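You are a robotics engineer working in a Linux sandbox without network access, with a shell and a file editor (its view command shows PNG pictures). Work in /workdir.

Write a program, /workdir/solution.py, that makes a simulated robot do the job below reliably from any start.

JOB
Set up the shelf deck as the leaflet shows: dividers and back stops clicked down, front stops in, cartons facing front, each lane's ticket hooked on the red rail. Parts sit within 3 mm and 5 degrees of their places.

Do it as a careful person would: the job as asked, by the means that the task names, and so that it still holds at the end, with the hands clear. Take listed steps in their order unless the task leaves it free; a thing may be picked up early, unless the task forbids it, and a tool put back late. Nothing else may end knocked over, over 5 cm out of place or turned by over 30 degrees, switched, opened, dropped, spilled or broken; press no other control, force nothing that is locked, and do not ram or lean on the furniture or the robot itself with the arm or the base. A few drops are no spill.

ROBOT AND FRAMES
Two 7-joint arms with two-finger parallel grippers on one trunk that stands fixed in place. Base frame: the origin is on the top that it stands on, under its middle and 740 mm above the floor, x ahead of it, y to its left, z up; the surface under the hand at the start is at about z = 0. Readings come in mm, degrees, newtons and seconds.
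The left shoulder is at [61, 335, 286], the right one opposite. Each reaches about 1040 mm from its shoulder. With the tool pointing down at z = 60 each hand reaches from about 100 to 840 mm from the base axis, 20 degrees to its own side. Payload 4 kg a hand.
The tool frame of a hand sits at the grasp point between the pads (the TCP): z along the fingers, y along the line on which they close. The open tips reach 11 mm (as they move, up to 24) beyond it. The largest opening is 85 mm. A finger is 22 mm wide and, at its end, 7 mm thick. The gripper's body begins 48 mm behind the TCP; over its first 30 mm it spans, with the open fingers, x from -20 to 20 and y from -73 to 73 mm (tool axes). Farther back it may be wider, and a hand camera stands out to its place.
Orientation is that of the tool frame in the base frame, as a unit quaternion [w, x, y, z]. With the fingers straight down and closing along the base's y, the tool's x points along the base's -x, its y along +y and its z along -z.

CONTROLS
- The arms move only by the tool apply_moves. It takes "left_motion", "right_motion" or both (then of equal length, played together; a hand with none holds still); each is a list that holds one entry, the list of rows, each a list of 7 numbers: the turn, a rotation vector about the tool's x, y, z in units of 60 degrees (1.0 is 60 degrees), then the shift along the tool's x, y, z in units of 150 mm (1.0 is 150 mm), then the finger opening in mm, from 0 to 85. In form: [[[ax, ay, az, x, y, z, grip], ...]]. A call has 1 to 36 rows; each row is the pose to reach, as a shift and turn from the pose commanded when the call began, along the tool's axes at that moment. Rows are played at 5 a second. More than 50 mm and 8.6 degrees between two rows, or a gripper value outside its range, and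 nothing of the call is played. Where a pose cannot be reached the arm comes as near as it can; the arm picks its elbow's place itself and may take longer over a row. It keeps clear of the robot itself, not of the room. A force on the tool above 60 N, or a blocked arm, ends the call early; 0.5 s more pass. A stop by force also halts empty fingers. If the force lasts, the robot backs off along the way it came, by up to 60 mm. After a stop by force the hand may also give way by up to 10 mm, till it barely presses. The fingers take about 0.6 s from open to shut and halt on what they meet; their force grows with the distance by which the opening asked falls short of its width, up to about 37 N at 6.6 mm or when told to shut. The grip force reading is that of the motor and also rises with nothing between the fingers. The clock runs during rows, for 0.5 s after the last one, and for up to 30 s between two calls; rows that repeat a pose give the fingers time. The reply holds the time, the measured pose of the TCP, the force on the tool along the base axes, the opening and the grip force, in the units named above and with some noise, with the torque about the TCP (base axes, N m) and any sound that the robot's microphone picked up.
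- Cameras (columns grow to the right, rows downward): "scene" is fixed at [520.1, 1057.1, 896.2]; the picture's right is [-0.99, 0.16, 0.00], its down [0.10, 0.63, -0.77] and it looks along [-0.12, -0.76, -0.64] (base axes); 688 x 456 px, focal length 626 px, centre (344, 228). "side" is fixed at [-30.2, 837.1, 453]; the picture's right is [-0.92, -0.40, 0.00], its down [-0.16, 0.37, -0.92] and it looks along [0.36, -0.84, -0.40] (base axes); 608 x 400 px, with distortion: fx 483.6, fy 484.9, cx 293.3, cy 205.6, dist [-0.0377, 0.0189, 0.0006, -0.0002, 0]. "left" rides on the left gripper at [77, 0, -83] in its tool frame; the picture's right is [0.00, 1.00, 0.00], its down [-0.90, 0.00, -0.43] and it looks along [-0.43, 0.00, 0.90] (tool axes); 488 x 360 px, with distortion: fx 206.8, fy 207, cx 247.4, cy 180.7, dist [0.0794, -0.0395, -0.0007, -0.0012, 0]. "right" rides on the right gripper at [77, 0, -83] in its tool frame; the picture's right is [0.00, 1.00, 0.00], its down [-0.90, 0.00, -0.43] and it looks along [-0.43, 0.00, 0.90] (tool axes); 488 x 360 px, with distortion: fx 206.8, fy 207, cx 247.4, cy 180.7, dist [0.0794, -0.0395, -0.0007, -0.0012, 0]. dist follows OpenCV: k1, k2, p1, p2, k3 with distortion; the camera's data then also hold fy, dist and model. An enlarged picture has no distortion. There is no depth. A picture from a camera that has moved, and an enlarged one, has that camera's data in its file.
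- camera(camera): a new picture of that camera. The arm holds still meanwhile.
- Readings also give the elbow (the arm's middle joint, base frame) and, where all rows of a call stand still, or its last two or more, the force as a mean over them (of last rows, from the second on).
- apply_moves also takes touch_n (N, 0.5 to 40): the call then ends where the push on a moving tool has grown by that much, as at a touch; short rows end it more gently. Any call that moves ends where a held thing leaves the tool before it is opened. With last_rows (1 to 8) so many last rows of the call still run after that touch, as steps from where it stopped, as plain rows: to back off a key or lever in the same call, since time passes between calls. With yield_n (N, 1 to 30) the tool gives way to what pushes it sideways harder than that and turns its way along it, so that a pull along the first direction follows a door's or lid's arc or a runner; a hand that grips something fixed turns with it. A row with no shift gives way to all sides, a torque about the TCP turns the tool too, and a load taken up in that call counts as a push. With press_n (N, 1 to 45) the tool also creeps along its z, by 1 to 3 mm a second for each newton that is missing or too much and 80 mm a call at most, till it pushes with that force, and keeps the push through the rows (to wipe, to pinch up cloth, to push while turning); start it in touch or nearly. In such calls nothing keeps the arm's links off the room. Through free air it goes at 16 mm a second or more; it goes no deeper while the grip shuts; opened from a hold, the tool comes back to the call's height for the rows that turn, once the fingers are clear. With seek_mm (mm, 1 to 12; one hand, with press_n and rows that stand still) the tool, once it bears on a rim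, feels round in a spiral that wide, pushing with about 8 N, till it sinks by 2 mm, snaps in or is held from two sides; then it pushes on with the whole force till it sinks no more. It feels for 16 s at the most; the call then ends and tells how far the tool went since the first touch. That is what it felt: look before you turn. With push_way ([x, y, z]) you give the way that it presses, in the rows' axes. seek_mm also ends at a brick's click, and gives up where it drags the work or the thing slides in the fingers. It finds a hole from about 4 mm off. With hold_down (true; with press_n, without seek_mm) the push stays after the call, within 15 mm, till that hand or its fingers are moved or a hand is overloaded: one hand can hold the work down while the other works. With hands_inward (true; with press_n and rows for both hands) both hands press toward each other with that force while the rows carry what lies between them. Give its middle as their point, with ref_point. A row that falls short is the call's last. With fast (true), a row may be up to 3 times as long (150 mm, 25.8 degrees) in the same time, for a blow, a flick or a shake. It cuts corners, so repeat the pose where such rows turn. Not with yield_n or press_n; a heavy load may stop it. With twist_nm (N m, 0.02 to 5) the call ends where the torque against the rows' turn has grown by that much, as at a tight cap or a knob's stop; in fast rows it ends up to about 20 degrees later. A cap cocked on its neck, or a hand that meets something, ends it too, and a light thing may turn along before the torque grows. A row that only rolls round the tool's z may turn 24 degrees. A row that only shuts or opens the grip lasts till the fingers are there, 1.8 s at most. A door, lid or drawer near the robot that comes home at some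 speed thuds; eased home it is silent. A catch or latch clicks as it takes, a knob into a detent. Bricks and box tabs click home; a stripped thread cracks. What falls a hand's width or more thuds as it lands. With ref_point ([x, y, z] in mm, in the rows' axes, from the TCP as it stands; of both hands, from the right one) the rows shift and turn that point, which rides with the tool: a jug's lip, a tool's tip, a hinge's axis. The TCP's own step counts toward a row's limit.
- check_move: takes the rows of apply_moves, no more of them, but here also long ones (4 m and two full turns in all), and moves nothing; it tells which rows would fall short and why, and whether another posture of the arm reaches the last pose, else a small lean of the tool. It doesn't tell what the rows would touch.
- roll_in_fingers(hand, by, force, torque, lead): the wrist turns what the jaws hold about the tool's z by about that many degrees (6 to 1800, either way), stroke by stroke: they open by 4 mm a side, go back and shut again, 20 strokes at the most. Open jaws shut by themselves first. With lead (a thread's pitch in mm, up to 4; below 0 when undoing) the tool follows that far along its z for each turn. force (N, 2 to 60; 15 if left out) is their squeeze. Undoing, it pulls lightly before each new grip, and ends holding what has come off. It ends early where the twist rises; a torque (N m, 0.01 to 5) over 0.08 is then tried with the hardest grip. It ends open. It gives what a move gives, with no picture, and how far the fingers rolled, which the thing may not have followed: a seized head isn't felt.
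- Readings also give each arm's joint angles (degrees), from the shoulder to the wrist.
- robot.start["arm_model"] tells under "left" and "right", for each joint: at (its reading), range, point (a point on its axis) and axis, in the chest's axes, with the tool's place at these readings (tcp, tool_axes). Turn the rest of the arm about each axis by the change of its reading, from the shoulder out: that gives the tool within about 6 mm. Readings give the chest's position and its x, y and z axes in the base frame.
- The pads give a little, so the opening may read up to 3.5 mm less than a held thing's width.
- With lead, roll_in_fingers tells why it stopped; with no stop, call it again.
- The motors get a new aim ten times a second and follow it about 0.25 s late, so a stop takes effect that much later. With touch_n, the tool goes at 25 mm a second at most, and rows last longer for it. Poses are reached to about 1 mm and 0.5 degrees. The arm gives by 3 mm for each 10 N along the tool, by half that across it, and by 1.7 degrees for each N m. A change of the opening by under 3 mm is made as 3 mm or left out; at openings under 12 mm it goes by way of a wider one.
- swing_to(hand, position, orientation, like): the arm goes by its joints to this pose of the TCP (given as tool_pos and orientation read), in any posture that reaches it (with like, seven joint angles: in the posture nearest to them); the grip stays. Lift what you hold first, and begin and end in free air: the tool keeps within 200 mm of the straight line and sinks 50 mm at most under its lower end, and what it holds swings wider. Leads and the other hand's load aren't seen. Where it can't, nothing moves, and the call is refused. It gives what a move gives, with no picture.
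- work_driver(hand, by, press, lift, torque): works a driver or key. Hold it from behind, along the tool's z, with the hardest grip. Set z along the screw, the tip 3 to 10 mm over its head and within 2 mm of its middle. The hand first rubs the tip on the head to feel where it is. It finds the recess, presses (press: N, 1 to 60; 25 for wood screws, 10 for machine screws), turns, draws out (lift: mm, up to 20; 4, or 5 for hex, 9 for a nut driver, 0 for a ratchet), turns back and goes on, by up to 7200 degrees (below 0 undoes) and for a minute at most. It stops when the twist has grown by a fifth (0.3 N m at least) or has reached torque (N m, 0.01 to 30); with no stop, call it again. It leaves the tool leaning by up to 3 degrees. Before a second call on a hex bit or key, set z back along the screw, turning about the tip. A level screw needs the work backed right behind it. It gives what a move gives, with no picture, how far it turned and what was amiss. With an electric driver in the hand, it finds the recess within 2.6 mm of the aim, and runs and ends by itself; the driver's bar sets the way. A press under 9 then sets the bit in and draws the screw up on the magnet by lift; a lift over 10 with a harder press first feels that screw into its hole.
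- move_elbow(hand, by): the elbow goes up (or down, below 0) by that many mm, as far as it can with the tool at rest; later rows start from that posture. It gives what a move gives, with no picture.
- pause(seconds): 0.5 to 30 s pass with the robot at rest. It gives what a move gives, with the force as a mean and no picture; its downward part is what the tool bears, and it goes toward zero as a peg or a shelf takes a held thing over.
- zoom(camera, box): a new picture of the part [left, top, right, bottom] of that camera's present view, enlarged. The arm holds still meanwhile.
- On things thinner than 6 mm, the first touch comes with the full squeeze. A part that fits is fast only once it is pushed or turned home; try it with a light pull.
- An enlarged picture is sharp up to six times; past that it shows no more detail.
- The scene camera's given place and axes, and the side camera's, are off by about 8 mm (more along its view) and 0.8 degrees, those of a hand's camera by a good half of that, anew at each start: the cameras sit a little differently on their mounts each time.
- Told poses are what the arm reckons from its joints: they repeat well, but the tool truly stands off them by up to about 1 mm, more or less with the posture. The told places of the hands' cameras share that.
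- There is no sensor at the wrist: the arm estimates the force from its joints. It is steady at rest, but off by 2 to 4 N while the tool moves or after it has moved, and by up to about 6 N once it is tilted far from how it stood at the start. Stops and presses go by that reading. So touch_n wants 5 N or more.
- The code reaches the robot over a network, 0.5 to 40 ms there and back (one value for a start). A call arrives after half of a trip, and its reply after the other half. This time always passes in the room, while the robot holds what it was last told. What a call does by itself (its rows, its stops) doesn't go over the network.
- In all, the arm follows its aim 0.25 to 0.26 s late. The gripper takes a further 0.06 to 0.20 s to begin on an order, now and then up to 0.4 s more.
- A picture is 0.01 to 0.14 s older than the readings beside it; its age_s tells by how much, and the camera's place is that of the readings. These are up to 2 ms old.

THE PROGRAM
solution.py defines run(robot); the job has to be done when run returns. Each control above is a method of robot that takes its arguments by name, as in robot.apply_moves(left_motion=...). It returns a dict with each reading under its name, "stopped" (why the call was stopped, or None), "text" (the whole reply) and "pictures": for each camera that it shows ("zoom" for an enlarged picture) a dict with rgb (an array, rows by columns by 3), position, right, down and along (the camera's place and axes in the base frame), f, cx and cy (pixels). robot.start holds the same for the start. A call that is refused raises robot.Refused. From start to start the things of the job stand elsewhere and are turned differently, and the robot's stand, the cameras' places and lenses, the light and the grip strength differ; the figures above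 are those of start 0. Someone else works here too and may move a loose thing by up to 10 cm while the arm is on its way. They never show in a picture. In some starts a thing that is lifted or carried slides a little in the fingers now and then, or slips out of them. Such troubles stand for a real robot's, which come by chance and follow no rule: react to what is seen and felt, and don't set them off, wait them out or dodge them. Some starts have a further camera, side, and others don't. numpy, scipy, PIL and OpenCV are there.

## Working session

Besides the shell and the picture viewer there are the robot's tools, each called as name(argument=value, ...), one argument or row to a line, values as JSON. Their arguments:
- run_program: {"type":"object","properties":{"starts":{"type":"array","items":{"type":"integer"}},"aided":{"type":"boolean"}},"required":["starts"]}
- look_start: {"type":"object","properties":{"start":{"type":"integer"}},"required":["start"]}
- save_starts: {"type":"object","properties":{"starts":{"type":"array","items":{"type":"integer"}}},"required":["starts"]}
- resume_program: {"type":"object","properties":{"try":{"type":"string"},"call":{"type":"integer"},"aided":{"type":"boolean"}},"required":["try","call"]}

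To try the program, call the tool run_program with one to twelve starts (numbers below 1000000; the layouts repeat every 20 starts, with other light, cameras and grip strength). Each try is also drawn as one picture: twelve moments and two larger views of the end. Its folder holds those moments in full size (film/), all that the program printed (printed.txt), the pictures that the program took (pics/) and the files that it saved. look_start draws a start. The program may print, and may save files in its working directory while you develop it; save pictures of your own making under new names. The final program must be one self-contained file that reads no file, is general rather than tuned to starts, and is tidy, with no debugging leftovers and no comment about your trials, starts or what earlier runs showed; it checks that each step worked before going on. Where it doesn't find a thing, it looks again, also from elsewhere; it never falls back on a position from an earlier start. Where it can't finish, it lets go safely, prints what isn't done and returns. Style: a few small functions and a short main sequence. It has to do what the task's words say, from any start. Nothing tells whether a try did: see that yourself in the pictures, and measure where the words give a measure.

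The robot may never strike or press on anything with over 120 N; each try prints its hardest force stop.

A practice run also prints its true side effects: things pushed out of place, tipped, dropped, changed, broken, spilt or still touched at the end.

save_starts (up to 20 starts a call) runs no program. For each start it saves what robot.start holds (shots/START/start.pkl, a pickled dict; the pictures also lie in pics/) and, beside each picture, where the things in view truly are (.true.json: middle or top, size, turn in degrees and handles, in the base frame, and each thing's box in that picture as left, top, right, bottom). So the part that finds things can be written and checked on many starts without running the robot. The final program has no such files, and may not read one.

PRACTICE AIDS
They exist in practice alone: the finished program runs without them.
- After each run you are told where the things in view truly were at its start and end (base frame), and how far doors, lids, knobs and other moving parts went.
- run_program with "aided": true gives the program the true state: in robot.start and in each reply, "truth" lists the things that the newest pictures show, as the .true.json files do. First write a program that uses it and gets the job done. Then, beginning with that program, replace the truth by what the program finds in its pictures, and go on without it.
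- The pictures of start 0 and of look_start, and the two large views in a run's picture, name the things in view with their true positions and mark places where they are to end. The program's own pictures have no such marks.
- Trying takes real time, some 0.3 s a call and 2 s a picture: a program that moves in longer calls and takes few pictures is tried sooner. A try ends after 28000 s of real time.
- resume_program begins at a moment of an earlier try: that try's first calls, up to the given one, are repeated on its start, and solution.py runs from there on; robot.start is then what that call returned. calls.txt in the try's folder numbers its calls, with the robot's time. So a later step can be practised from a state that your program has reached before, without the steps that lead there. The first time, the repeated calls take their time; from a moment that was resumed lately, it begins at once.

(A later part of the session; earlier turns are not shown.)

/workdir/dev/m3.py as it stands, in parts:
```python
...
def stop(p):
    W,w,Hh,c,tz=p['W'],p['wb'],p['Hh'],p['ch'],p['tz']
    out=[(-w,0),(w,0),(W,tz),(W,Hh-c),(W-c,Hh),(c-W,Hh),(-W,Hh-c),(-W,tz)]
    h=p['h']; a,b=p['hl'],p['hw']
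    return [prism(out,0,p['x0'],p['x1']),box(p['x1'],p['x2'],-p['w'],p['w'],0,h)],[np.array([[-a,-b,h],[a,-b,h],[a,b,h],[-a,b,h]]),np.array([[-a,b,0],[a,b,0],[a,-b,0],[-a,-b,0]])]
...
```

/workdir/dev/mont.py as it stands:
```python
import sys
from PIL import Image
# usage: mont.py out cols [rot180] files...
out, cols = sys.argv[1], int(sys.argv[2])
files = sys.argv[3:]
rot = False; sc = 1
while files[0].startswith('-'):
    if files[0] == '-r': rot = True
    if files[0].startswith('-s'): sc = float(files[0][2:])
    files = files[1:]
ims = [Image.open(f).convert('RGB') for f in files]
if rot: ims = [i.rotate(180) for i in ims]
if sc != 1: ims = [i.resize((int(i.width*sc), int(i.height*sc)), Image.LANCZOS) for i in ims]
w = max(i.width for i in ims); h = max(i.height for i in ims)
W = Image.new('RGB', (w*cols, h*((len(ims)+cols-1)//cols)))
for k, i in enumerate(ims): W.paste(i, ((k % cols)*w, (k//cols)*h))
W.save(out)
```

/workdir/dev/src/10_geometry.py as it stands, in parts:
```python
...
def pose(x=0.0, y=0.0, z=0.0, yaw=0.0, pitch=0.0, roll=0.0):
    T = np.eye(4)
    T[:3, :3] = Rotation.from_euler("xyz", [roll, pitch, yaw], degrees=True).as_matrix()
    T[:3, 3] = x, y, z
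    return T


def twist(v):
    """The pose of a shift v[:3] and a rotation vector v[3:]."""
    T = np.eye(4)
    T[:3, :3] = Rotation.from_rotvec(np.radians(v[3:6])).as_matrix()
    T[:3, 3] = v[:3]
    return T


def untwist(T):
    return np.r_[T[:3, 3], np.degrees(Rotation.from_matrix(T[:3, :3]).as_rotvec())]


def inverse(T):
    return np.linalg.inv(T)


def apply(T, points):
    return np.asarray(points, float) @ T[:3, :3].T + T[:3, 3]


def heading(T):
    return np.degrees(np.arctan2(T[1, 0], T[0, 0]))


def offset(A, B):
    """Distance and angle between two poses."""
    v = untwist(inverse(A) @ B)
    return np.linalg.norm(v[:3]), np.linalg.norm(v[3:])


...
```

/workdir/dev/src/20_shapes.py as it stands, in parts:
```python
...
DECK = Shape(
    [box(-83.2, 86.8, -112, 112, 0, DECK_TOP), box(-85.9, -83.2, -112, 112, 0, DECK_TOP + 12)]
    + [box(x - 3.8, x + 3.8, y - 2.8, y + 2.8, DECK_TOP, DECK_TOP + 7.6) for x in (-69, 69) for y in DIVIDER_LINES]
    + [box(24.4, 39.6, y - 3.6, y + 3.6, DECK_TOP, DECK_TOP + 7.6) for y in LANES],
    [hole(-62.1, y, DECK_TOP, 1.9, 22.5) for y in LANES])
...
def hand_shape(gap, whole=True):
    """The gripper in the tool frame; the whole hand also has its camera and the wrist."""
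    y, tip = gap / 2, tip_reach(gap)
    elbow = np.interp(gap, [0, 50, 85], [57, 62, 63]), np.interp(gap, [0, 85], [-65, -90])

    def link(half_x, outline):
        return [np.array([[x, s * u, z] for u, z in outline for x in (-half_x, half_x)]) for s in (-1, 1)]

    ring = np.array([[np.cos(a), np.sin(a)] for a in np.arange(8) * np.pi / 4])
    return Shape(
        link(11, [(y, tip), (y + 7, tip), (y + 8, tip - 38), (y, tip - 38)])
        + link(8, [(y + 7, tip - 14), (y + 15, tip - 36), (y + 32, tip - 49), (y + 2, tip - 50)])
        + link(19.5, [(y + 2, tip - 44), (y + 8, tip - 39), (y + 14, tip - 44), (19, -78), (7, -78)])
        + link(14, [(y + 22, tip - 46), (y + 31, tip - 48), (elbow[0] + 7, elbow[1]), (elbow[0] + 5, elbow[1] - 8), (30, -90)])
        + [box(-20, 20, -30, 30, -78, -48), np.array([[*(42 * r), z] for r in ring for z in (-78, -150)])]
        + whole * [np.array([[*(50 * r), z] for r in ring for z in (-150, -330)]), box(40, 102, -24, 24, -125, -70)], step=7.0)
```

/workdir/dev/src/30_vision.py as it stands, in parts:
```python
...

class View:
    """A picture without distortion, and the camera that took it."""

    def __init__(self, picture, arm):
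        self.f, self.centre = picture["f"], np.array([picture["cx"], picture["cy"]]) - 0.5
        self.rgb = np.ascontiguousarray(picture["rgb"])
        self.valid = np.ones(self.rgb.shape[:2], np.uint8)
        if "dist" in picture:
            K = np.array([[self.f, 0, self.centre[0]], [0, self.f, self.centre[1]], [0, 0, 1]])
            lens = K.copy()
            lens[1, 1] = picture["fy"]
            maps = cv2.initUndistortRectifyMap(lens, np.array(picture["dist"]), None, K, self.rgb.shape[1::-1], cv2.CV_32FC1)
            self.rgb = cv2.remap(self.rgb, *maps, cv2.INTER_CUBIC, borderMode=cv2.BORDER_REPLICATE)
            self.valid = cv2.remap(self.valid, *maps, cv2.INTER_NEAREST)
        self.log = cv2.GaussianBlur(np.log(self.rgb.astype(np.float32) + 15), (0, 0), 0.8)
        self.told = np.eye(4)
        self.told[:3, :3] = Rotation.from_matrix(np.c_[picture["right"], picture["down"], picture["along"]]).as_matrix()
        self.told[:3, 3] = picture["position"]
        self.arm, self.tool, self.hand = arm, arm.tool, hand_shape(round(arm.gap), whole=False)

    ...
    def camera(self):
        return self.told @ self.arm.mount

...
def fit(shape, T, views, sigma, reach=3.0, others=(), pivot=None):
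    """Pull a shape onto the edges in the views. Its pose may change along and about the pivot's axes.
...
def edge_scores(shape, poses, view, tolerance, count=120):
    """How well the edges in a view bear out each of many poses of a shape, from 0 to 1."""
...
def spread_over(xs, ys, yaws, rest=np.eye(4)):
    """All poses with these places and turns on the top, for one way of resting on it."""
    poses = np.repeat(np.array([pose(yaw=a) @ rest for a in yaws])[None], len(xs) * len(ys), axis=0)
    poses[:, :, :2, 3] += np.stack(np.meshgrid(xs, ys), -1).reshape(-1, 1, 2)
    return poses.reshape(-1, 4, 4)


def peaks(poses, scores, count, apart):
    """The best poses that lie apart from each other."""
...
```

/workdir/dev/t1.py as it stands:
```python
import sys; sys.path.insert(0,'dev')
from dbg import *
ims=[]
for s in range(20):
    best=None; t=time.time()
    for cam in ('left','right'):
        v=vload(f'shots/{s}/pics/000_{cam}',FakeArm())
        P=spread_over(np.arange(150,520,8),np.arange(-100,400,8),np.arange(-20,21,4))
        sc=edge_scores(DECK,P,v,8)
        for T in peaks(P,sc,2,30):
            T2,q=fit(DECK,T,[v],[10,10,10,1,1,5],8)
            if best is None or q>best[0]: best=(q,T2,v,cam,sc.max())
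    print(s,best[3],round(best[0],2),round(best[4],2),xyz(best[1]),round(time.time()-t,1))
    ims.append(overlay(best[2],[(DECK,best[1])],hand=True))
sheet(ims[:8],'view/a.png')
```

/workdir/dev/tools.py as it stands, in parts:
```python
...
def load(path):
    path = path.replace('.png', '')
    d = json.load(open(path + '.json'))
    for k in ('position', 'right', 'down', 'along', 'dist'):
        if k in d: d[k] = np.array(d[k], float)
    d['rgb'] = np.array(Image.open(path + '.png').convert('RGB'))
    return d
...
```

View /workdir/start0/pics/000_scene.png

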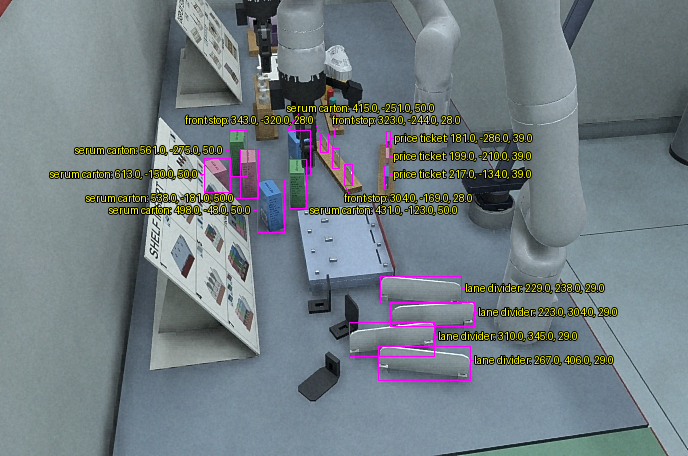

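```bash
cd /workdir; OMP_NUM_THREADS=1 python3 dev/t1.py; ls shots/0 shots/0/pics; cat shots/0/pics/000_scene.true.json | head -c 2500; ls runs/003_start0/pics | head -50
```

```text
0 left 0.84 0.88 [358.02  71.64   6.43   0.23  -0.21   0.  ] 1.3
1 left 0.9 0.53 [351.28 168.37  -3.83  -0.46   0.8   -0.51] 1.2
2 left 0.92 0.76 [346.04  71.14  11.57  -0.44   0.19   0.5 ] 1.3
3 left 0.39 0.56 [451.2  211.06   3.12  -0.63   1.08   0.37] 1.3
4 left 0.92 0.65 [348.44  68.86   2.29   0.1    0.06  -0.18] 1.3
5 left 0.92 0.71 [352.8   73.85  -0.64  -0.33   0.09   0.7 ] 1.3
6 right 0.88 0.89 [357.89 168.93   1.19  -0.1    0.06  -0.36] 1.3
7 left 0.93 0.77 [351.09 173.33   4.21  -0.15  -0.27   0.36] 1.3
8 left 0.92 0.51 [345.57  58.02   4.14   0.47   0.25  -0.23] 1.3
9 right 0.9 0.89 [350.46  70.76  -5.46   0.04   0.16  -0.1 ] 1.3
10 left 0.9 0.71 [351.89  68.61  -2.28   0.48   0.05  -0.11] 1.3
11 left 0.94 0.63 [305.47 116.1    0.11   0.63   0.22  -0.34] 1.2
12 right 0.84 0.76 [357.22  70.77  -4.47   0.09   0.14   0.3 ] 1.3
13 left 0.84 0.85 [352.61  71.81   1.76   0.39  -0.03   0.36] 1.3
14 right 0.8 0.89 [311.05 167.08  -4.51   0.01  -0.59  -0.1 ] 1.3
15 right 0.87 0.85 [357.11 171.34  -6.87  -0.39  -0.47   0.24] 1.3
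16 left 0.89 0.72 [350.71  77.16   2.7    0.55   0.47   0.09] 1.3
17 left 0.41 0.51 [521.6  144.54   2.17  -5.17  -2.08   1.6 ] 1.3
18 left 0.95 0.74 [302.25 116.5   -2.61  -0.38  -0.28   0.15] 1.3
19 left 0.91 0.8 [358.03  72.74   0.02   0.42  -0.03  -0.23] 1.3
shots/0:
pics
start.pkl

shots/0/pics:
000_left.json
000_left.png
000_left.true.json
000_right.json
000_right.png
000_right.true.json
000_scene.json
000_scene.png
000_scene.true.json
000_side.json
000_side.png
000_side.true.json
{"time_s": 0.0, "things": [{"name": "front stop", "centre": [304.0, -169.0, 28.0], "size": [44.0, 3.0, 46.0], "yaw": -76.0, "tilt": 0, "foot_top_z": [5.0, 51.0], "box": [344, 164, 352, 185]}, {"name": "serum carton", "centre": [538.0, -181.0, 50.0], "size": [56.0, 34.0, 100.0], "yaw": -91.0, "tilt": 0, "foot_top_z": [0.0, 100.0], "box": [240, 149, 258, 198]}, {"name": "serum carton", "centre": [613.0, -150.0, 50.0], "size": [56.0, 34.0, 100.0], "yaw": -68.0, "tilt": 0, "foot_top_z": [0.0, 100.0], "box": [204, 158, 230, 192]}, {"name": "price ticket", "centre": [199.0, -210.0, 39.0], "size": [48.0, 9.0, 38.0], "yaw": -103.0, "tilt": 0, "foot_top_z": [20.0, 58.0], "box": [385, 147, 389, 165]}, {"name": "front stop", "centre": [323.0, -244.0, 28.0], "size": [44.0, 3.0, 46.0], "yaw": -76.0, "tilt": 0, "foot_top_z": [5.0, 51.0], "box": [332, 148, 339, 168]}, {"name": "serum carton", "centre": [431.0, -123.0, 50.0], "size": [56.0, 34.0, 100.0], "yaw": -97.0, "tilt": 0, "foot_top_z": [0.0, 100.0], "box": [289, 159, 306, 208]}, {"name": "serum carton", "centre": [561.0, -275.0, 50.0], "size": [56.0, 34.0, 100.0], "yaw": -96.0, "tilt": 0, "foot_top_z": [0.0, 100.0], "box": [229, 130, 247, 176]}, {"name": "price ticket", "centre": [181.0, -286.0, 39.0], "size": [48.0, 9.0, 38.0], "yaw": -103.0, "tilt":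 0, "foot_top_z": [20.0, 58.0], "box": [386, 131, 390, 147]}, {"name": "front stop", "centre": [343.0, -320.0, 28.0], "size": [44.0, 3.0, 46.0], "yaw": -76.0, "tilt": 0, "foot_top_z": [5.0, 51.0], "box": [320, 133, 328, 152]}, {"name": "serum carton", "centre": [415.0, -251.0, 50.0], "size": [56.0, 34.0, 100.0], "yaw": -73.0, "tilt": 0, "foot_top_z": [0.0, 100.0], "box": [287, 130, 310, 175]}, {"name": "serum carton", "centre": [498.0, -48.0, 50.0], "size": [56.0, 34.0, 100.0], "yaw": -72.0, "tilt": 0, "foot_top_z": [0.0, 100.0], "box": [257, 179, 284, 232]}, {"name": "price ticket", "centre": [217.0, -134.0, 39.0], "size": [48.0, 9.0, 38.0], "yaw": -103.0, "tilt": 0, "foot_top_z": [20.0, 58.0], "box": [384, 165, 389, 189]}, {"name": "lane divider", "centre": [229.0, 238.0, 29.0], "size": [14.0, 154.0, 58.0], "yaw": -106.0, "tilt": 0, "foot_top_z": [0.0, 58.0], "box": [380, 276, 461, 303]}, {"name": "lane divider", "centre": [223.0, 304.0, 29.0], "size": [14.0, 154.0, 58.0], "yaw": -94.0, "tilt": 0, "foot_top_z": [0.0, 58.0], "box": [390, 302, 474, 326]}, {"name": "lane divider", "centre": [310.0, 345.0, 29.0], "size": [14.0, 154.0, 58.0], "yaw": -90.0, "tilt": 0, "foo000_left.json
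000_left.png
000_right.json
000_right.png
000_scene.json
000_scene.png
000_side.json
000_side.png
002_left.json
002_left.png
003_zoom.json
003_zoom.png
004_zoom.json
004_zoom.png
005_zoom.json
005_zoom.png
006_zoom.json
006_zoom.png
007_zoom.json
007_zoom.png
008_zoom.json
008_zoom.png
009_zoom.json
009_zoom.png
010_zoom.json
010_zoom.png
011_zoom.json
011_zoom.png
012_zoom.json
012_zoom.png
013_zoom.json
013_zoom.png
```

```bash
cd /workdir; python3 dev/mont.py view/a.png 4 -r shots/{0,3,17,9}/pics/000_left.png shots/{0,3,17,9}/pics/000_right.png; python3 dev/mont.py view/b.png 3 -s0.9 shots/{1,3,17,9,6,14}/pics/000_scene.png; cat runs/007_start0/printed.txt | head -30; cat runs/007_start0/calls.txt | head -30; python3 -c "
import pickle
d=pickle.load(open('shots/0/start.pkl','rb'))
for k,v in d.items():
    if k!='pictures': print(k, v)
"
```

```text
a [420.1, 149.8, 200.0] [0.001, -0.001, 1.0, 0.001] 3.7
b [420.1, 149.5, 200.1] [-0.001, 0.708, -0.706, -0.002] 3.7
c [420.0, 149.5, 199.9] [-0.001, 0.708, -0.706, -0.002] 45.1
d [420.0, 149.5, 199.9] [-0.001, 0.708, -0.706, -0.002] 85.1
above 13.8 [339.6, 69.9, 70.1] F [0.0, -0.4, 1.6] gap 0.0 29.1  None
deck 16.1 [339.8, 69.6, 57.9] F [-0.6, 0.2, 1.9] gap 0.0 29.9 stopped in row 9 (left hand): the force on the tool changed  None
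press 17.6 [339.9, 69.6, 57.8] F [-6.7, 6.2, 39.9] gap 0.0 29.8  None
pause 19.1 [339.9, 69.5, 57.8] F [-6.3, 6.9, 40.1] gap 0.0 30.0  None
still 20.4 [340.0, 69.5, 57.8] F [-7.0, 8.5, 41.5] gap 0.0 30.1  None
up30 21.8 [339.8, 69.7, 70.8] F [0.2, 0.8, 0.0] gap 0.0 28.9  None
pause 23.2 [339.9, 69.7, 70.9] F [0.4, 0.8, -0.1] gap 0.0 30.0  None
up60 24.6 [339.8, 69.8, 101.3] F [-0.1, 0.6, 1.1] gap 0.0 29.3  None
nudge 25.6 [339.8, 69.8, 101.2] F [0.0, 0.7, 1.0] gap 0.0 30.0  None
nudge 26.8 [340.8, 69.7, 101.0] F [-0.2, 0.7, 0.4] gap 0.0 29.8  None
nudge 27.9 [340.8, 69.6, 101.0] F [-0.2, 0.6, 0.2] gap 0.0 29.7  None
nudge 29.0 [340.8, 69.6, 101.0] F [-0.3, 0.9, 0.2] gap 0.0 29.8  None
1 1.9 s apply_moves
2 3.8 s apply_moves
3 3.8 s camera
4 3.9 s zoom
5 7.2 s apply_moves
6 7.2 s camera
7 7.2 s zoom
8 9.1 s apply_moves
9 9.1 s camera
10 9.1 s zoom
11 11.0 s apply_moves
12 11.0 s camera
13 11.0 s zoom
14 12.7 s apply_moves
15 13.8 s apply_moves
16 16.1 s apply_moves
17 17.6 s apply_moves
18 19.1 s pause
19 20.4 s apply_moves
20 21.8 s apply_moves
21 23.2 s pause
22 24.6 s apply_moves
23 25.6 s apply_moves
24 26.8 s apply_moves
25 27.9 s apply_moves
26 29.0 s apply_moves
stopped None
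text clock: 0.0
left_tool_pos: [435.3, 147.7, 319.5]
left_orientation: [0.0, 0.0, 1.0, 0.0]
left_ft_force: [0.0, 0.0, 0.0]
left_torque: [0.0, 0.0, 0.0]
left_finger_gap: 85.1
left_gripper_force: 0.0
left_joint angles: [8.3, 16.8, -23.7, 85.9, 6.8, 78.8, 147.6]
left_elbow: [177.9, 319.1, 688.9]
right_tool_pos: [479.3, -256.1, 300.7]
right_orientation: [0.0, 0.0, 1.0, 0.0]
right_ft_force: [0.0, 0.0, 0.0]
right_torque: [0.0, 0.0, 0.0]
right_finger_gap: 85.1
right_gripper_force: 0.1
right_joint angles: [-33.1, 33.0, -72.1, 86.2, 31.4, 83.6, 140.3]
right_elbow: [241.7, -460.0, 642.0]
chest position: [-0.0, 0.2, 285.9]
chest axes: [[1.0, 0.0004, 0.0], [-0.0004, 1.0, 0.0], [0.0, 0.0, 1.0]]
clock 0.0
left_tool_pos [435.3, 147.7, 319.5]
left_orientation [0.0, 0.0, 1.0, 0.0]
left_ft_force [0.0, 0.0, 0.0]
left_torque [0.0, 0.0, 0.0]
left_finger_gap 85.1
left_gripper_force 0.0
left_joint angles [8.3, 16.8, -23.7, 85.9, 6.8, 78.8, 147.6]
left_elbow [177.9, 319.1, 688.9]
right_tool_pos [479.3, -256.1, 300.7]
right_orientation [0.0, 0.0, 1.0, 0.0]
right_ft_force [0.0, 0.0, 0.0]
right_torque [0.0, 0.0, 0.0]
right_finger_gap 85.1
right_gripper_force 0.1
right_joint angles [-33.1, 33.0, -72.1, 86.2, 31.4, 83.6, 140.3]
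right_elbow [241.7, -460.0, 642.0]
chest position [-0.0, 0.2, 285.9]
chest axes [[1.0, 0.0004, 0.0], [-0.0004, 1.0, 0.0], [0.0, 0.0, 1.0]]
arm_model {'left': {'at': [8.32, 16.78, -23.69, 85.86, 6.78, 78.78, 147.57], 'range': [[-175.0, 175.0], [-126.0, 126.0], [-175.0, 175.0], [2.0, 145.0], [-175.0, 175.0], [-117.0, 117.0], [-175.0, 175.0]], 'point': [[60.0, 330.0, -128.3], [60.8, 335.3, 0.0], [121.8, 332.8, 201.5], [178.6, 318.6, 403.6], [347.9, 203.6, 363.8], [435.5, 147.7, 343.2], [435.4, 147.5, 175.8]], 'axis': [[0.0, 0.0, -1.0], [0.1447, 0.9895, 0.0], [0.2856, -0.0418, 0.9574], [0.5131, 0.8504, -0.116], [0.8279, -0.5261, -0.1945], [0.5363, 0.8441, -0.0002], [-0.0001, -0.0002, -1.0]], 'slides': [False, False, False, False, False, False, False], 'tcp': [435.4, 147.5, 33.7], 'tool_axes': [[-1.0, 0.0, 0.0001], [0.0, 1.0, -0.0002], [-0.0001, -0.0002, -1.0]]}, 'right': {'at': [-33.11, 32.97, -72.08, 86.2, 31.4, 83.59, 140.3], 'range': [[-175.0, 175.0], [-126.0, 126.0], [-175.0, 175.0], [2.0, 145.0], [-175.0, 175.0], [-117.0, 117.0], [-175.0, 175.0]], 'point': [[60.0, -330.0, -128.3], [57.1, -334.5, 0.0], [149.5, -402.4, 176.5], [242.2, -460.5, 356.4], [398.3, -323.7, 336.4], [479.2, -256.3, 324.6], [479.1, -256.2, 157.2]], 'axis': [[0.0, 0.0, 1.0], [0.5462, 0.8377, 0.0], [-0.4558, 0.2972, -0.839], [-0.5006, 0.6938, 0.5177], [-0.7646, -0.6348, 0.1114], [-0.6388, 0.7694, 0.0], [-0.0003, -0.0002, 1.0]], 'slides': [False, False, False, False, False, False, False], 'tcp': [479.2, -256.2, 15.1], 'tool_axes': [[-1.0, -0.0001, -0.0003], [-0.0001, 1.0, 0.0002], [0.0003, 0.0002, -1.0]]}}
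```

View /workdir/view/a.png

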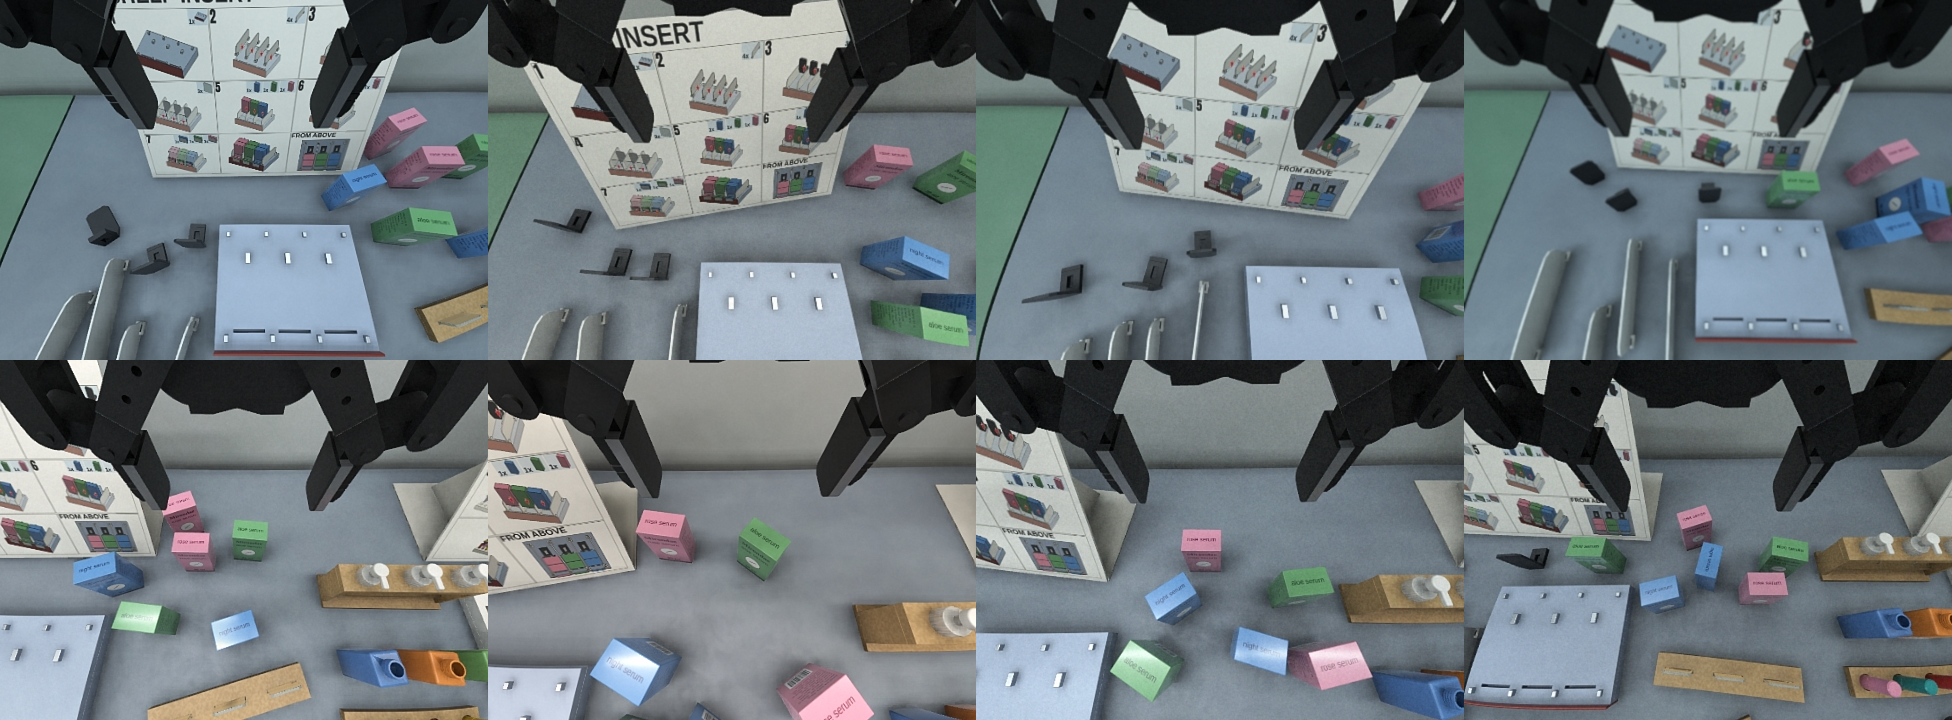

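View /workdir/view/b.png

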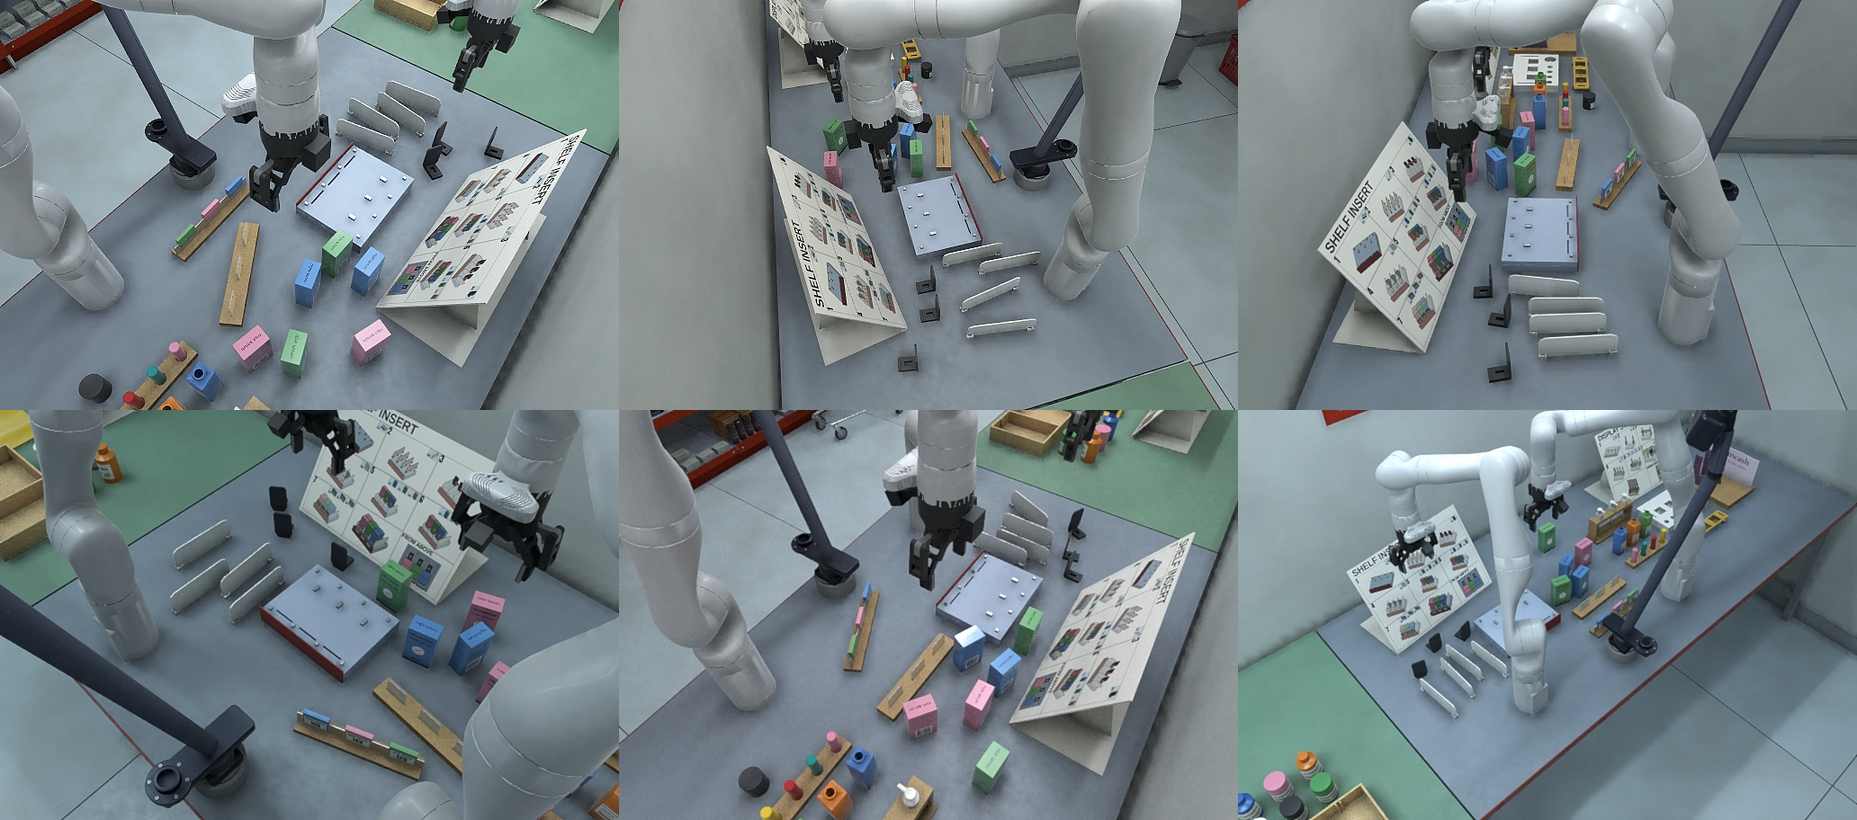

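```bash
cd /workdir
cat > dev/build.sh <<'EOF'
#!/bin/sh
# concatenates the program's parts, plus optional development files, into solution.py
cd /workdir
python3 - "$@" <<'PY'
import glob, sys
parts = [open(f).read().strip("\n") for f in sorted(glob.glob("dev/src/*.py")) + sys.argv[1:]]
text = "\n\n\n".join(parts) + "\n"
compile(text, "solution.py", "exec")
open("solution.py", "w").write(text)
print(len(text.splitlines()), "lines")
PY
EOF
python3 - <<'EOF'
import re
p='/workdir/dev/src/20_shapes.py'
s=open(p).read()
a=s.index('        + [box(-20, 20, -30, 30, -78, -48)')
s=s[:a]+'''        + [box(-20, 20, -30, 30, -78, -48), box(-23, 23, -38, 38, -100, -78), drum(42, -150, -100)]
        + whole * [drum(48, -330, -150), box(60, 101, -16, 16, -117, -81), box(-62, 75, -21, 21, -124, -83),
                   box(20, 83, -47, 47, -170, -139)], step=7.0)
'''
s=s.replace('''    ring = np.array([[np.cos(a), np.sin(a)] for a in np.arange(8) * np.pi / 4])
''','''    def drum(radius, z0, z1):
        return np.array([[radius * np.cos(a), radius * np.sin(a), z] for a in np.arange(8) * np.pi / 4 for z in (z0, z1)])

''')
open(p,'w').write(s)
p='/workdir/dev/src/30_vision.py'
s=open(p).read()
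s=s.replace('''        self.told = np.eye(4)
        self.told[:3, :3] = Rotation.from_matrix(np.c_[picture["right"], picture["down"], picture["along"]]).as_matrix()
        self.told[:3, 3] = picture["position"]
''','''        self.told = camera_pose(picture)
''')
s=s.replace('''class View:
''','''def camera_pose(picture):
    T = pose(*picture["position"])
    T[:3, :3] = Rotation.from_matrix(np.c_[picture["right"], picture["down"], picture["along"]]).as_matrix()
    return T


class View:
''')
open(p,'w').write(s)
EOF
cat > dev/src/40_arm.py <<'EOF'
# ---------------------------------------------------------------- arms

DOWN = pose(pitch=180)
UPPER_ARM, FOREARM, WRIST = 421.0, 314.0, 310.0


class Failed(Exception):
    """A step did not work."""


def lean_and_turn(T):
    """A tool's lean from straight down, as a rotation vector, and its turn about its own axis."""
    axis = np.cross([0, 0, -1], T[:3, 2])
    lean = np.degrees(np.arctan2(np.linalg.norm(axis), -T[2, 2])) * axis / (np.linalg.norm(axis) + 1e-12)
    return lean, heading(twist(np.r_[0, 0, 0, -lean]) @ T @ DOWN)


class Arm:
    def __init__(self, robot, name):
        self.robot, self.name, self.side = robot, name, 1 if name == "left" else -1
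        self.shoulder = np.add(robot.start["chest position"], robot.start["arm_model"][name]["point"][1])
        self.read(robot.start)
        self.grip, self.mount, self.lens = 85.0, np.eye(4), robot.start["pictures"][name]
        self.eye = inverse(self.tool) @ camera_pose(self.lens)

    def read(self, reply):
        self.tool = pose(*reply[self.name + "_tool_pos"])
        self.tool[:3, :3] = Rotation.from_quat(np.roll(reply[self.name + "_orientation"], -1)).as_matrix()
        self.gap, self.force = reply[self.name + "_finger_gap"], np.array(reply[self.name + "_ft_force"])
        self.joints = reply[self.name + "_joint angles"]
        return reply

    def posture(self, T):
        """With the elbow up: the wrist's distance from the shoulder, its bend, and its roll from mid-range."""
        reach = apply(T, [0, 0, -WRIST]) - self.shoulder
        distance = np.linalg.norm(reach)
        out = reach / distance
        up = np.array([0, 0, 1]) - out * out[2]
        cosine = np.clip((distance ** 2 + FOREARM ** 2 - UPPER_ARM ** 2) / (2 * distance * FOREARM), -1, 1)
        x, y, z = (cosine * out - np.sqrt(1 - cosine ** 2) * up / np.linalg.norm(up)) @ T[:3, :3]
        return distance, np.degrees(np.arccos(np.clip(z, -1, 1))), np.degrees(np.arctan2(y, x))

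    def can_hold(self, T):
        distance, bend, roll = self.posture(T)
        return 255 < distance < 715 and 12 < bend < 112 and abs(roll) < 165

    def line(self, A, B, step=35.0):
        """Poses from A to B. The tool turns the way round that keeps the wrist off its stop."""
        (lean0, turn0), (lean1, turn1) = lean_and_turn(A), lean_and_turn(B)
        options = []
        for turn in (turn1 - turn0) % 360 - np.array([0, 360]):
            shift, angle = B[:3, 3] - A[:3, 3], abs(turn) + np.linalg.norm(lean1 - lean0)
            count = int(max(np.linalg.norm(shift) / step, angle / 7.5)) + 1
            poses = [twist(np.r_[A[:3, 3] + t * shift, lean0 + t * (lean1 - lean0)]) @ pose(yaw=turn0 + t * turn) @ DOWN
                     for t in np.arange(count + 1) / count]
            rolls = np.unwrap([self.posture(T)[2] for T in poses], period=360)
            options.append((abs(turn) > 20 and abs(rolls[-1]) > 180, abs(turn), poses[1:]))
        return min(options, key=lambda option: option[:2])[2]

    def motion(self, poses):
        scale = np.array([150, 150, 150, 60, 60, 60])
        rows = [[*np.roll(untwist(inverse(self.tool) @ T) / scale, 3).tolist(), float(self.grip)] for T in poses]
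        return {self.name + "_motion": [rows]}

    def play(self, poses, **options):
        """Move through poses, in as many calls as they need. Returns the last reply."""
        for k in range(0, len(poses), 20):
            rows = poses[k:k + 20]
            reply = self.read(self.robot.apply_moves(**self.motion(rows + rows[-1:]), **options))
            if reply["stopped"] or offset(self.tool, rows[-1])[0] > 12:
                break
        return reply

    def move(self, target, step=35.0, **options):
        return self.play(self.line(self.tool, target, step), **options)

    def viewpoint(self, point, azimuth, tilt, distance):
        """The tool's pose for a look at a point, tilted from straight down toward an azimuth."""
        return pose(*point, yaw=azimuth) @ pose(pitch=-tilt) @ pose(yaw=90, roll=180) @ pose(z=-distance) @ inverse(self.eye)

    def look(self, points=None, margin=0.0):
        """A whole picture, or one enlarged to some points with a margin in mm."""
        if points is None:
            return View(self.read(self.robot.camera(camera=self.name))["pictures"][self.name], self)
        lens, size = self.lens, np.array(self.lens["rgb"].shape[1::-1])
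        q = apply(inverse(self.tool @ self.eye @ self.mount), points)
        q[:, 2] = np.maximum(q[:, 2], np.maximum(np.hypot(q[:, 0], q[:, 1]) / 1.5, 20))
        K = np.array([[lens["f"], 0, lens["cx"]], [0, lens.get("fy", lens["f"]), lens["cy"]], [0, 0, 1]])
        uv = cv2.projectPoints(q, np.zeros(3), np.zeros(3), K, np.array(lens.get("dist", [0.0] * 5)))[0].reshape(-1, 2)
        low, high = uv.min(0).clip(0, size), uv.max(0).clip(0, size)
        half = size / 2 * np.clip(((high - low + 2 * margin * lens["f"] / q[:, 2].mean()) / size).max(), 1 / 6, 1)
        middle = np.clip((low + high) / 2, half, size - half)
        reply = self.robot.zoom(camera=self.name, box=[int(v) for v in (*(middle - half), *(middle + half))])
        return View(self.read(reply)["pictures"]["zoom"], self)
EOF
cat > dev/ex6.py <<'EOF'
import pickle, time


def run(robot):
    np.set_printoptions(precision=1, suppress=True, linewidth=200)
    arms = Arm(robot, "left"), Arm(robot, "right")
    L, R = arms

    def go(arm, T):
        t = time.time()
        r = arm.move(T)
        print(arm.name, T[:3, 3], "off", np.array(offset(arm.tool, T)), "post", np.array(arm.posture(T)), arm.joints, r["stopped"], round(time.time() - t, 1))

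    def at(x, y, z, yaw):
        return pose(x, y, z, yaw) @ DOWN

    t0 = time.time()
    go(R, at(400, -330, 320, -90))
    go(L, at(310, 120, 300, 0))
    v = L.look()
    P = spread_over(np.arange(150, 520, 8), np.arange(-100, 400, 8), np.arange(-20, 21, 4))
    sc = edge_scores(DECK, P, v, 8)
    deck, q = max((fit(DECK, T, [v], [10, 10, 10, 1, 1, 5], 8) for T in peaks(P, sc, 2, 30)), key=lambda r: r[1])
    deck = pose(*deck[:2, 3], 0, heading(deck))
    print("deck", deck[:3, 3], heading(deck), q)
    pts = apply(deck, DECK.corners)
    L.look(pts, 15)
    x, y = deck[:2, 3]
    for T in (at(x + 60, y - 50, 220, 90), at(x + 20, y + 130, 280, 180), at(x - 20, y + 10, 220, 270)):
        go(L, T); L.look(); L.look(pts, 25)
    for T in (at(330, 420, 280, 250), at(340, 360, 280, 90)):
        go(L, T); L.look()
    go(L, at(330, 420, 320, 90))
    for T in (at(x + 60, y - 50, 220, 90), at(x + 20, y - 130, 280, 180), at(x - 20, y + 10, 220, 270), at(x - 30, y - 130, 280, -10)):
        go(R, T); R.look(); R.look(pts, 25)
    for T in (at(420, -230, 300, -30), at(470, -150, 300, -90), at(250, -170, 300, -160), at(400, -290, 300, 90)):
        go(R, T); R.look()
    print("time", time.time() - t0)
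    r = robot.check_move(**R.motion(R.line(R.tool, at(400, -290, 300, -60))[2::3]))
    print(r)
    r = robot.check_move(**R.motion(R.line(R.tool, at(200, -290, 60, -60))[2::3]))
    print(r)
EOF
sh dev/build.sh dev/ex6.py
```

```text
468 lines
```

run_program(
  starts=[3],
)

```text
start 3: the program crashed; ended at 5 s after 3 calls; force stops 0; side effects: none; picture: runs/008_start3/film.png
truly, at the start (base frame, mm): front stop middle [229.0, -129.0, 28.0], turned -105.0 degrees; serum carton middle [362.0, -313.0, 50.0], turned -59.0 degrees; serum carton middle [552.0, -134.0, 50.0], turned -99.0 degrees; price ticket middle [105.0, -125.0, 39.0], turned -84.0 degrees; front stop middle [208.0, -205.0, 28.0], turned -105.0 degrees; serum carton middle [315.0, -116.0, 50.0], turned -102.0 degrees; serum carton middle [531.0, -266.0, 50.0], turned -129.0 degrees; price ticket middle [113.0, -202.0, 39.0], turned -84.0 degrees; front stop middle [188.0, -280.0, 28.0], turned -105.0 degrees; serum carton middle [320.0, -196.0, 50.0], turned -120.0 degrees; serum carton middle [394.0, -123.0, 50.0], turned -116.0 degrees; price ticket middle [96.0, -47.0, 39.0], turned -84.0 degrees; lane divider middle [254.0, 213.0, 29.0], turned -91.0 degrees; lane divider middle [173.0, 258.0, 29.0], turned -93.0 degrees; lane divider middle [246.0, 323.0, 29.0], turned -81.0 degrees; lane divider middle [252.0, 403.0, 29.0], turned -98.0 degrees
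truly, at the end (base frame, mm): front stop middle [229.0, -129.0, 28.0], turned -105.0 degrees; serum carton middle [362.0, -313.0, 50.0], turned -59.0 degrees; serum carton middle [552.0, -134.0, 50.0], turned -99.0 degrees; price ticket middle [105.0, -125.0, 39.0], turned -84.0 degrees; front stop middle [208.0, -205.0, 28.0], turned -105.0 degrees; serum carton middle [315.0, -116.0, 50.0], turned -102.0 degrees; serum carton middle [531.0, -266.0, 50.0], turned -129.0 degrees; price ticket middle [113.0, -202.0, 39.0], turned -84.0 degrees; front stop middle [188.0, -280.0, 28.0], turned -105.0 degrees; serum carton middle [320.0, -196.0, 50.0], turned -120.0 degrees; serum carton middle [394.0, -123.0, 50.0], turned -116.0 degrees; price ticket middle [96.0, -47.0, 39.0], turned -84.0 degrees; lane divider middle [254.0, 213.0, 29.0], turned -91.0 degrees; lane divider middle [173.0, 258.0, 29.0], turned -93.0 degrees; lane divider middle [246.0, 323.0, 29.0], turned -81.0 degrees; lane divider middle [252.0, 403.0, 29.0], turned -98.0 degrees
right [ 400. -330.  320.] off [0.3 0.3] post [485.3  76.2  89.2] [-39.2, 8.0, -44.1, 97.9, 5.5, 76.4, 84.1] None 2.0
left [310. 120. 300.] off [0.2 0.1] post [ 462.1   72.3 -139.2] [12.4, 5.1, -29.7, 103.4, 2.7, 72.2, 137.1] None 0.9
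Traceback (most recent call last):
  File "solution.py", line 446, in run
    v = L.look()
  File "solution.py", line 414, in look
    return View(self.read(self.robot.camera(camera=self.name))["pictures"][self.name], self)
                ~~~~~~~~~^^^^^^^^^^^^^^^^^^^^^^^^^^^^^^^^^^^^^
  File "solution.py", line 357, in read
    self.tool = pose(*reply[self.name + "_tool_pos"])
                      ~~~~~^^^^^^^^^^^^^^^^^^^^^^^^^
KeyError: 'left_tool_pos'
```

```bash
cd /workdir; sed -i 's/View(self.read(self.robot.camera(camera=self.name))\["pictures"\]/View(self.robot.camera(camera=self.name)["pictures"]/; s/View(self.read(reply)\["pictures"\]\["zoom"\], self)/View(reply["pictures"]["zoom"], self)/' dev/src/40_arm.py; sh dev/build.sh dev/ex6.py
```

```text
468 lines
```

run_program(
  starts=[3],
)

```text
start 3: the program ran to its end; ended at 53 s after 42 calls; force stops 0; side effects: none; picture: runs/009_start3/film.png
truly, at the start (base frame, mm): front stop middle [229.0, -129.0, 28.0], turned -105.0 degrees; serum carton middle [362.0, -313.0, 50.0], turned -59.0 degrees; serum carton middle [552.0, -134.0, 50.0], turned -99.0 degrees; price ticket middle [105.0, -125.0, 39.0], turned -84.0 degrees; front stop middle [208.0, -205.0, 28.0], turned -105.0 degrees; serum carton middle [315.0, -116.0, 50.0], turned -102.0 degrees; serum carton middle [531.0, -266.0, 50.0], turned -129.0 degrees; price ticket middle [113.0, -202.0, 39.0], turned -84.0 degrees; front stop middle [188.0, -280.0, 28.0], turned -105.0 degrees; serum carton middle [320.0, -196.0, 50.0], turned -120.0 degrees; serum carton middle [394.0, -123.0, 50.0], turned -116.0 degrees; price ticket middle [96.0, -47.0, 39.0], turned -84.0 degrees; lane divider middle [254.0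, 213.0, 29.0], turned -91.0 degrees; lane divider middle [173.0, 258.0, 29.0], turned -93.0 degrees; lane divider middle [246.0, 323.0, 29.0], turned -81.0 degrees; lane divider middle [252.0, 403.0, 29.0], turned -98.0 degrees
truly, at the end (base frame, mm): front stop middle [229.0, -129.0, 28.0], turned -105.0 degrees; serum carton middle [362.0, -313.0, 50.0], turned -59.0 degrees; serum carton middle [552.0, -134.0, 50.0], turned -99.0 degrees; price ticket middle [105.0, -125.0, 39.0], turned -84.0 degrees; front stop middle [208.0, -205.0, 28.0], turned -105.0 degrees; serum carton middle [315.0, -116.0, 50.0], turned -102.0 degrees; serum carton middle [531.0, -266.0, 50.0], turned -129.0 degrees; price ticket middle [113.0, -202.0, 39.0], turned -84.0 degrees; front stop middle [188.0, -280.0, 28.0], turned -105.0 degrees; serum carton middle [320.0, -196.0, 50.0], turned -120.0 degrees; serum carton middle [394.0, -123.0, 50.0], turned -116.0 degrees; price ticket middle [96.0, -47.0, 39.0], turned -84.0 degrees; lane divider middle [254.0, 213.0, 29.0], turned -91.0 degrees; lane divider middle [173.0, 258.0, 29.0], turned -93.0 degrees; lane divider middle [246.0, 323.0, 29.0], turned -81.0 degrees; lane divider middle [252.0, 403.0, 29.0], turned -98.0 degrees
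.8 280. ] off [1.3 0.4] post [421.6  68.2  27.4] [26.2, -0.5, 0.2, 112.6, -0.3, 67.6, -25.8] None 1.8
left [279.9  80.8 220. ] off [0.9 0.4] post [415.2  57.1 139.3] [43.2, 9.7, -5.8, 113.5, 1.1, 56.9, -139.9] None 1.9
left [330. 420. 280.] off [2.2 0.4] post [414.9  68.2  52.5] [9.0, -1.7, 26.6, 113.2, 1.2, 68.3, -52.8] None 1.7
left [340. 360. 280.] off [0.6 0.2] post [413.6  68.2 -95.1] [17.1, -2.2, 22.7, 113.8, 1.2, 68.2, 95.1] None 3.4
left [330. 420. 320.] off [0.9 0.2] post [ 445.    76.  -107.5] [12.0, -4.1, 28.5, 107.8, 2.2, 75.7, 105.9] None 0.9
right [359.9  20.8 220. ] off [1.2 0.2] post [ 526.6   64.6 -139.7] [36.7, 26.5, -18.7, 90.2, 9.1, 64.7, -147.6] None 4.4
right [319.9 -59.2 280. ] off [1.5 0.3] post [487.   69.9 -46.5] [11.6, 15.4, -43.1, 98.5, 10.8, 70.4, -57.2] None 2.2
right [279.9  80.8 220. ] off [0.5 0.1] post [530.8  64.9  28.1] [27.5, 37.9, -58.3, 88.7, 33.4, 72.2, -0.8] None 2.2
right [269.9 -59.2 280. ] off [0.7 0.4] post [462.   68.9 117.6] [-5.6, 38.8, -97.0, 102.9, 39.1, 84.5, 72.0] None 1.8
right [ 420. -230.  300.] off [0.8 0.3] post [497.2  73.4 133.8] [-36.1, 46.0, -100.7, 95.1, 45.0, 94.1, 85.2] None 1.2
right [ 470. -150.  300.] off [1.  0.2] post [556.   77.   65.8] [-17.1, 38.6, -76.0, 82.0, 37.3, 87.8, 32.8] None 1.6
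right [ 250. -170.  300.] off [1.3 0.4] post [411.3  72.5 -20.6] [-73.6, 11.6, -122.0, 113.4, 10.8, 73.0, -31.9] None 1.8
right [ 400. -290.  300.] off [0.8 0.4] post [473.4  72.5 -97.5] [-115.1, -20.1, -98.5, 100.1, -20.1, 78.0, -69.5] None 2.3
time 42.05596733093262
{'stopped': None, 'text': 'right hand would fall short: row 9 (row 9: joint 6, 7 at its end (1 is at the shoulder); short by 2.0 mm and 10.0 degrees; another posture of the arm reaches the last pose)', 'right hand would fall short': 'row 9 (row 9: joint 6, 7 at its end (1 is at the shoulder); short by 2.0 mm and 10.0 degrees; another posture of the arm reaches the last pose)', 'pictures': {}}
{'stopped': None, 'text': 'right hand would fall short: row 8, 9 (row 8: joint 4 at its end (1 is at the shoulder); short by 20.0 mm and 13.0 degrees; no clear posture reaches the last pose from here; it does with the tool turned by [-4.0, 14.0, 0.0] degrees about the base axes)', 'right hand would fall short': 'row 8, 9 (row 8: joint 4 at its end (1 is at the shoulder); short by 20.0 mm and 13.0 degrees; no clear posture reaches the last pose from here; it does with the tool turned by [-4.0, 14.0, 0.0] degrees about the base axes)', 'pictures': {}}
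```

```bash
cd /workdir; ls runs | tail -1; cat runs/009_start3/printed.txt | cut -c1-400 | tail -8; python3 dev/mont.py view/a.png 5 -s0.8 $(ls runs/009_start3/pics/*.png | grep -v 000_)
```

```text
009_start3
right [269.9 -59.2 280. ] off [0.7 0.4] post [462.   68.9 117.6] [-5.6, 38.8, -97.0, 102.9, 39.1, 84.5, 72.0] None 1.8
right [ 420. -230.  300.] off [0.8 0.3] post [497.2  73.4 133.8] [-36.1, 46.0, -100.7, 95.1, 45.0, 94.1, 85.2] None 1.2
right [ 470. -150.  300.] off [1.  0.2] post [556.   77.   65.8] [-17.1, 38.6, -76.0, 82.0, 37.3, 87.8, 32.8] None 1.6
right [ 250. -170.  300.] off [1.3 0.4] post [411.3  72.5 -20.6] [-73.6, 11.6, -122.0, 113.4, 10.8, 73.0, -31.9] None 1.8
right [ 400. -290.  300.] off [0.8 0.4] post [473.4  72.5 -97.5] [-115.1, -20.1, -98.5, 100.1, -20.1, 78.0, -69.5] None 2.3
time 42.05596733093262
{'stopped': None, 'text': 'right hand would fall short: row 9 (row 9: joint 6, 7 at its end (1 is at the shoulder); short by 2.0 mm and 10.0 degrees; another posture of the arm reaches the last pose)', 'right hand would fall short': 'row 9 (row 9: joint 6, 7 at its end (1 is at the shoulder); short by 2.0 mm and 10.0 degrees; another posture of the arm reaches the last pose)', 'pictures': {}}
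{'stopped': None, 'text': 'right hand would fall short: row 8, 9 (row 8: joint 4 at its end (1 is at the shoulder); short by 20.0 mm and 13.0 degrees; no clear posture reaches the last pose from here; it does with the tool turned by [-4.0, 14.0, 0.0] degrees about the base axes)', 'right hand would fall short': 'row 8, 9 (row 8: joint 4 at its end (1 is at the shoulder); short by 20.0 mm and 13.0 
```

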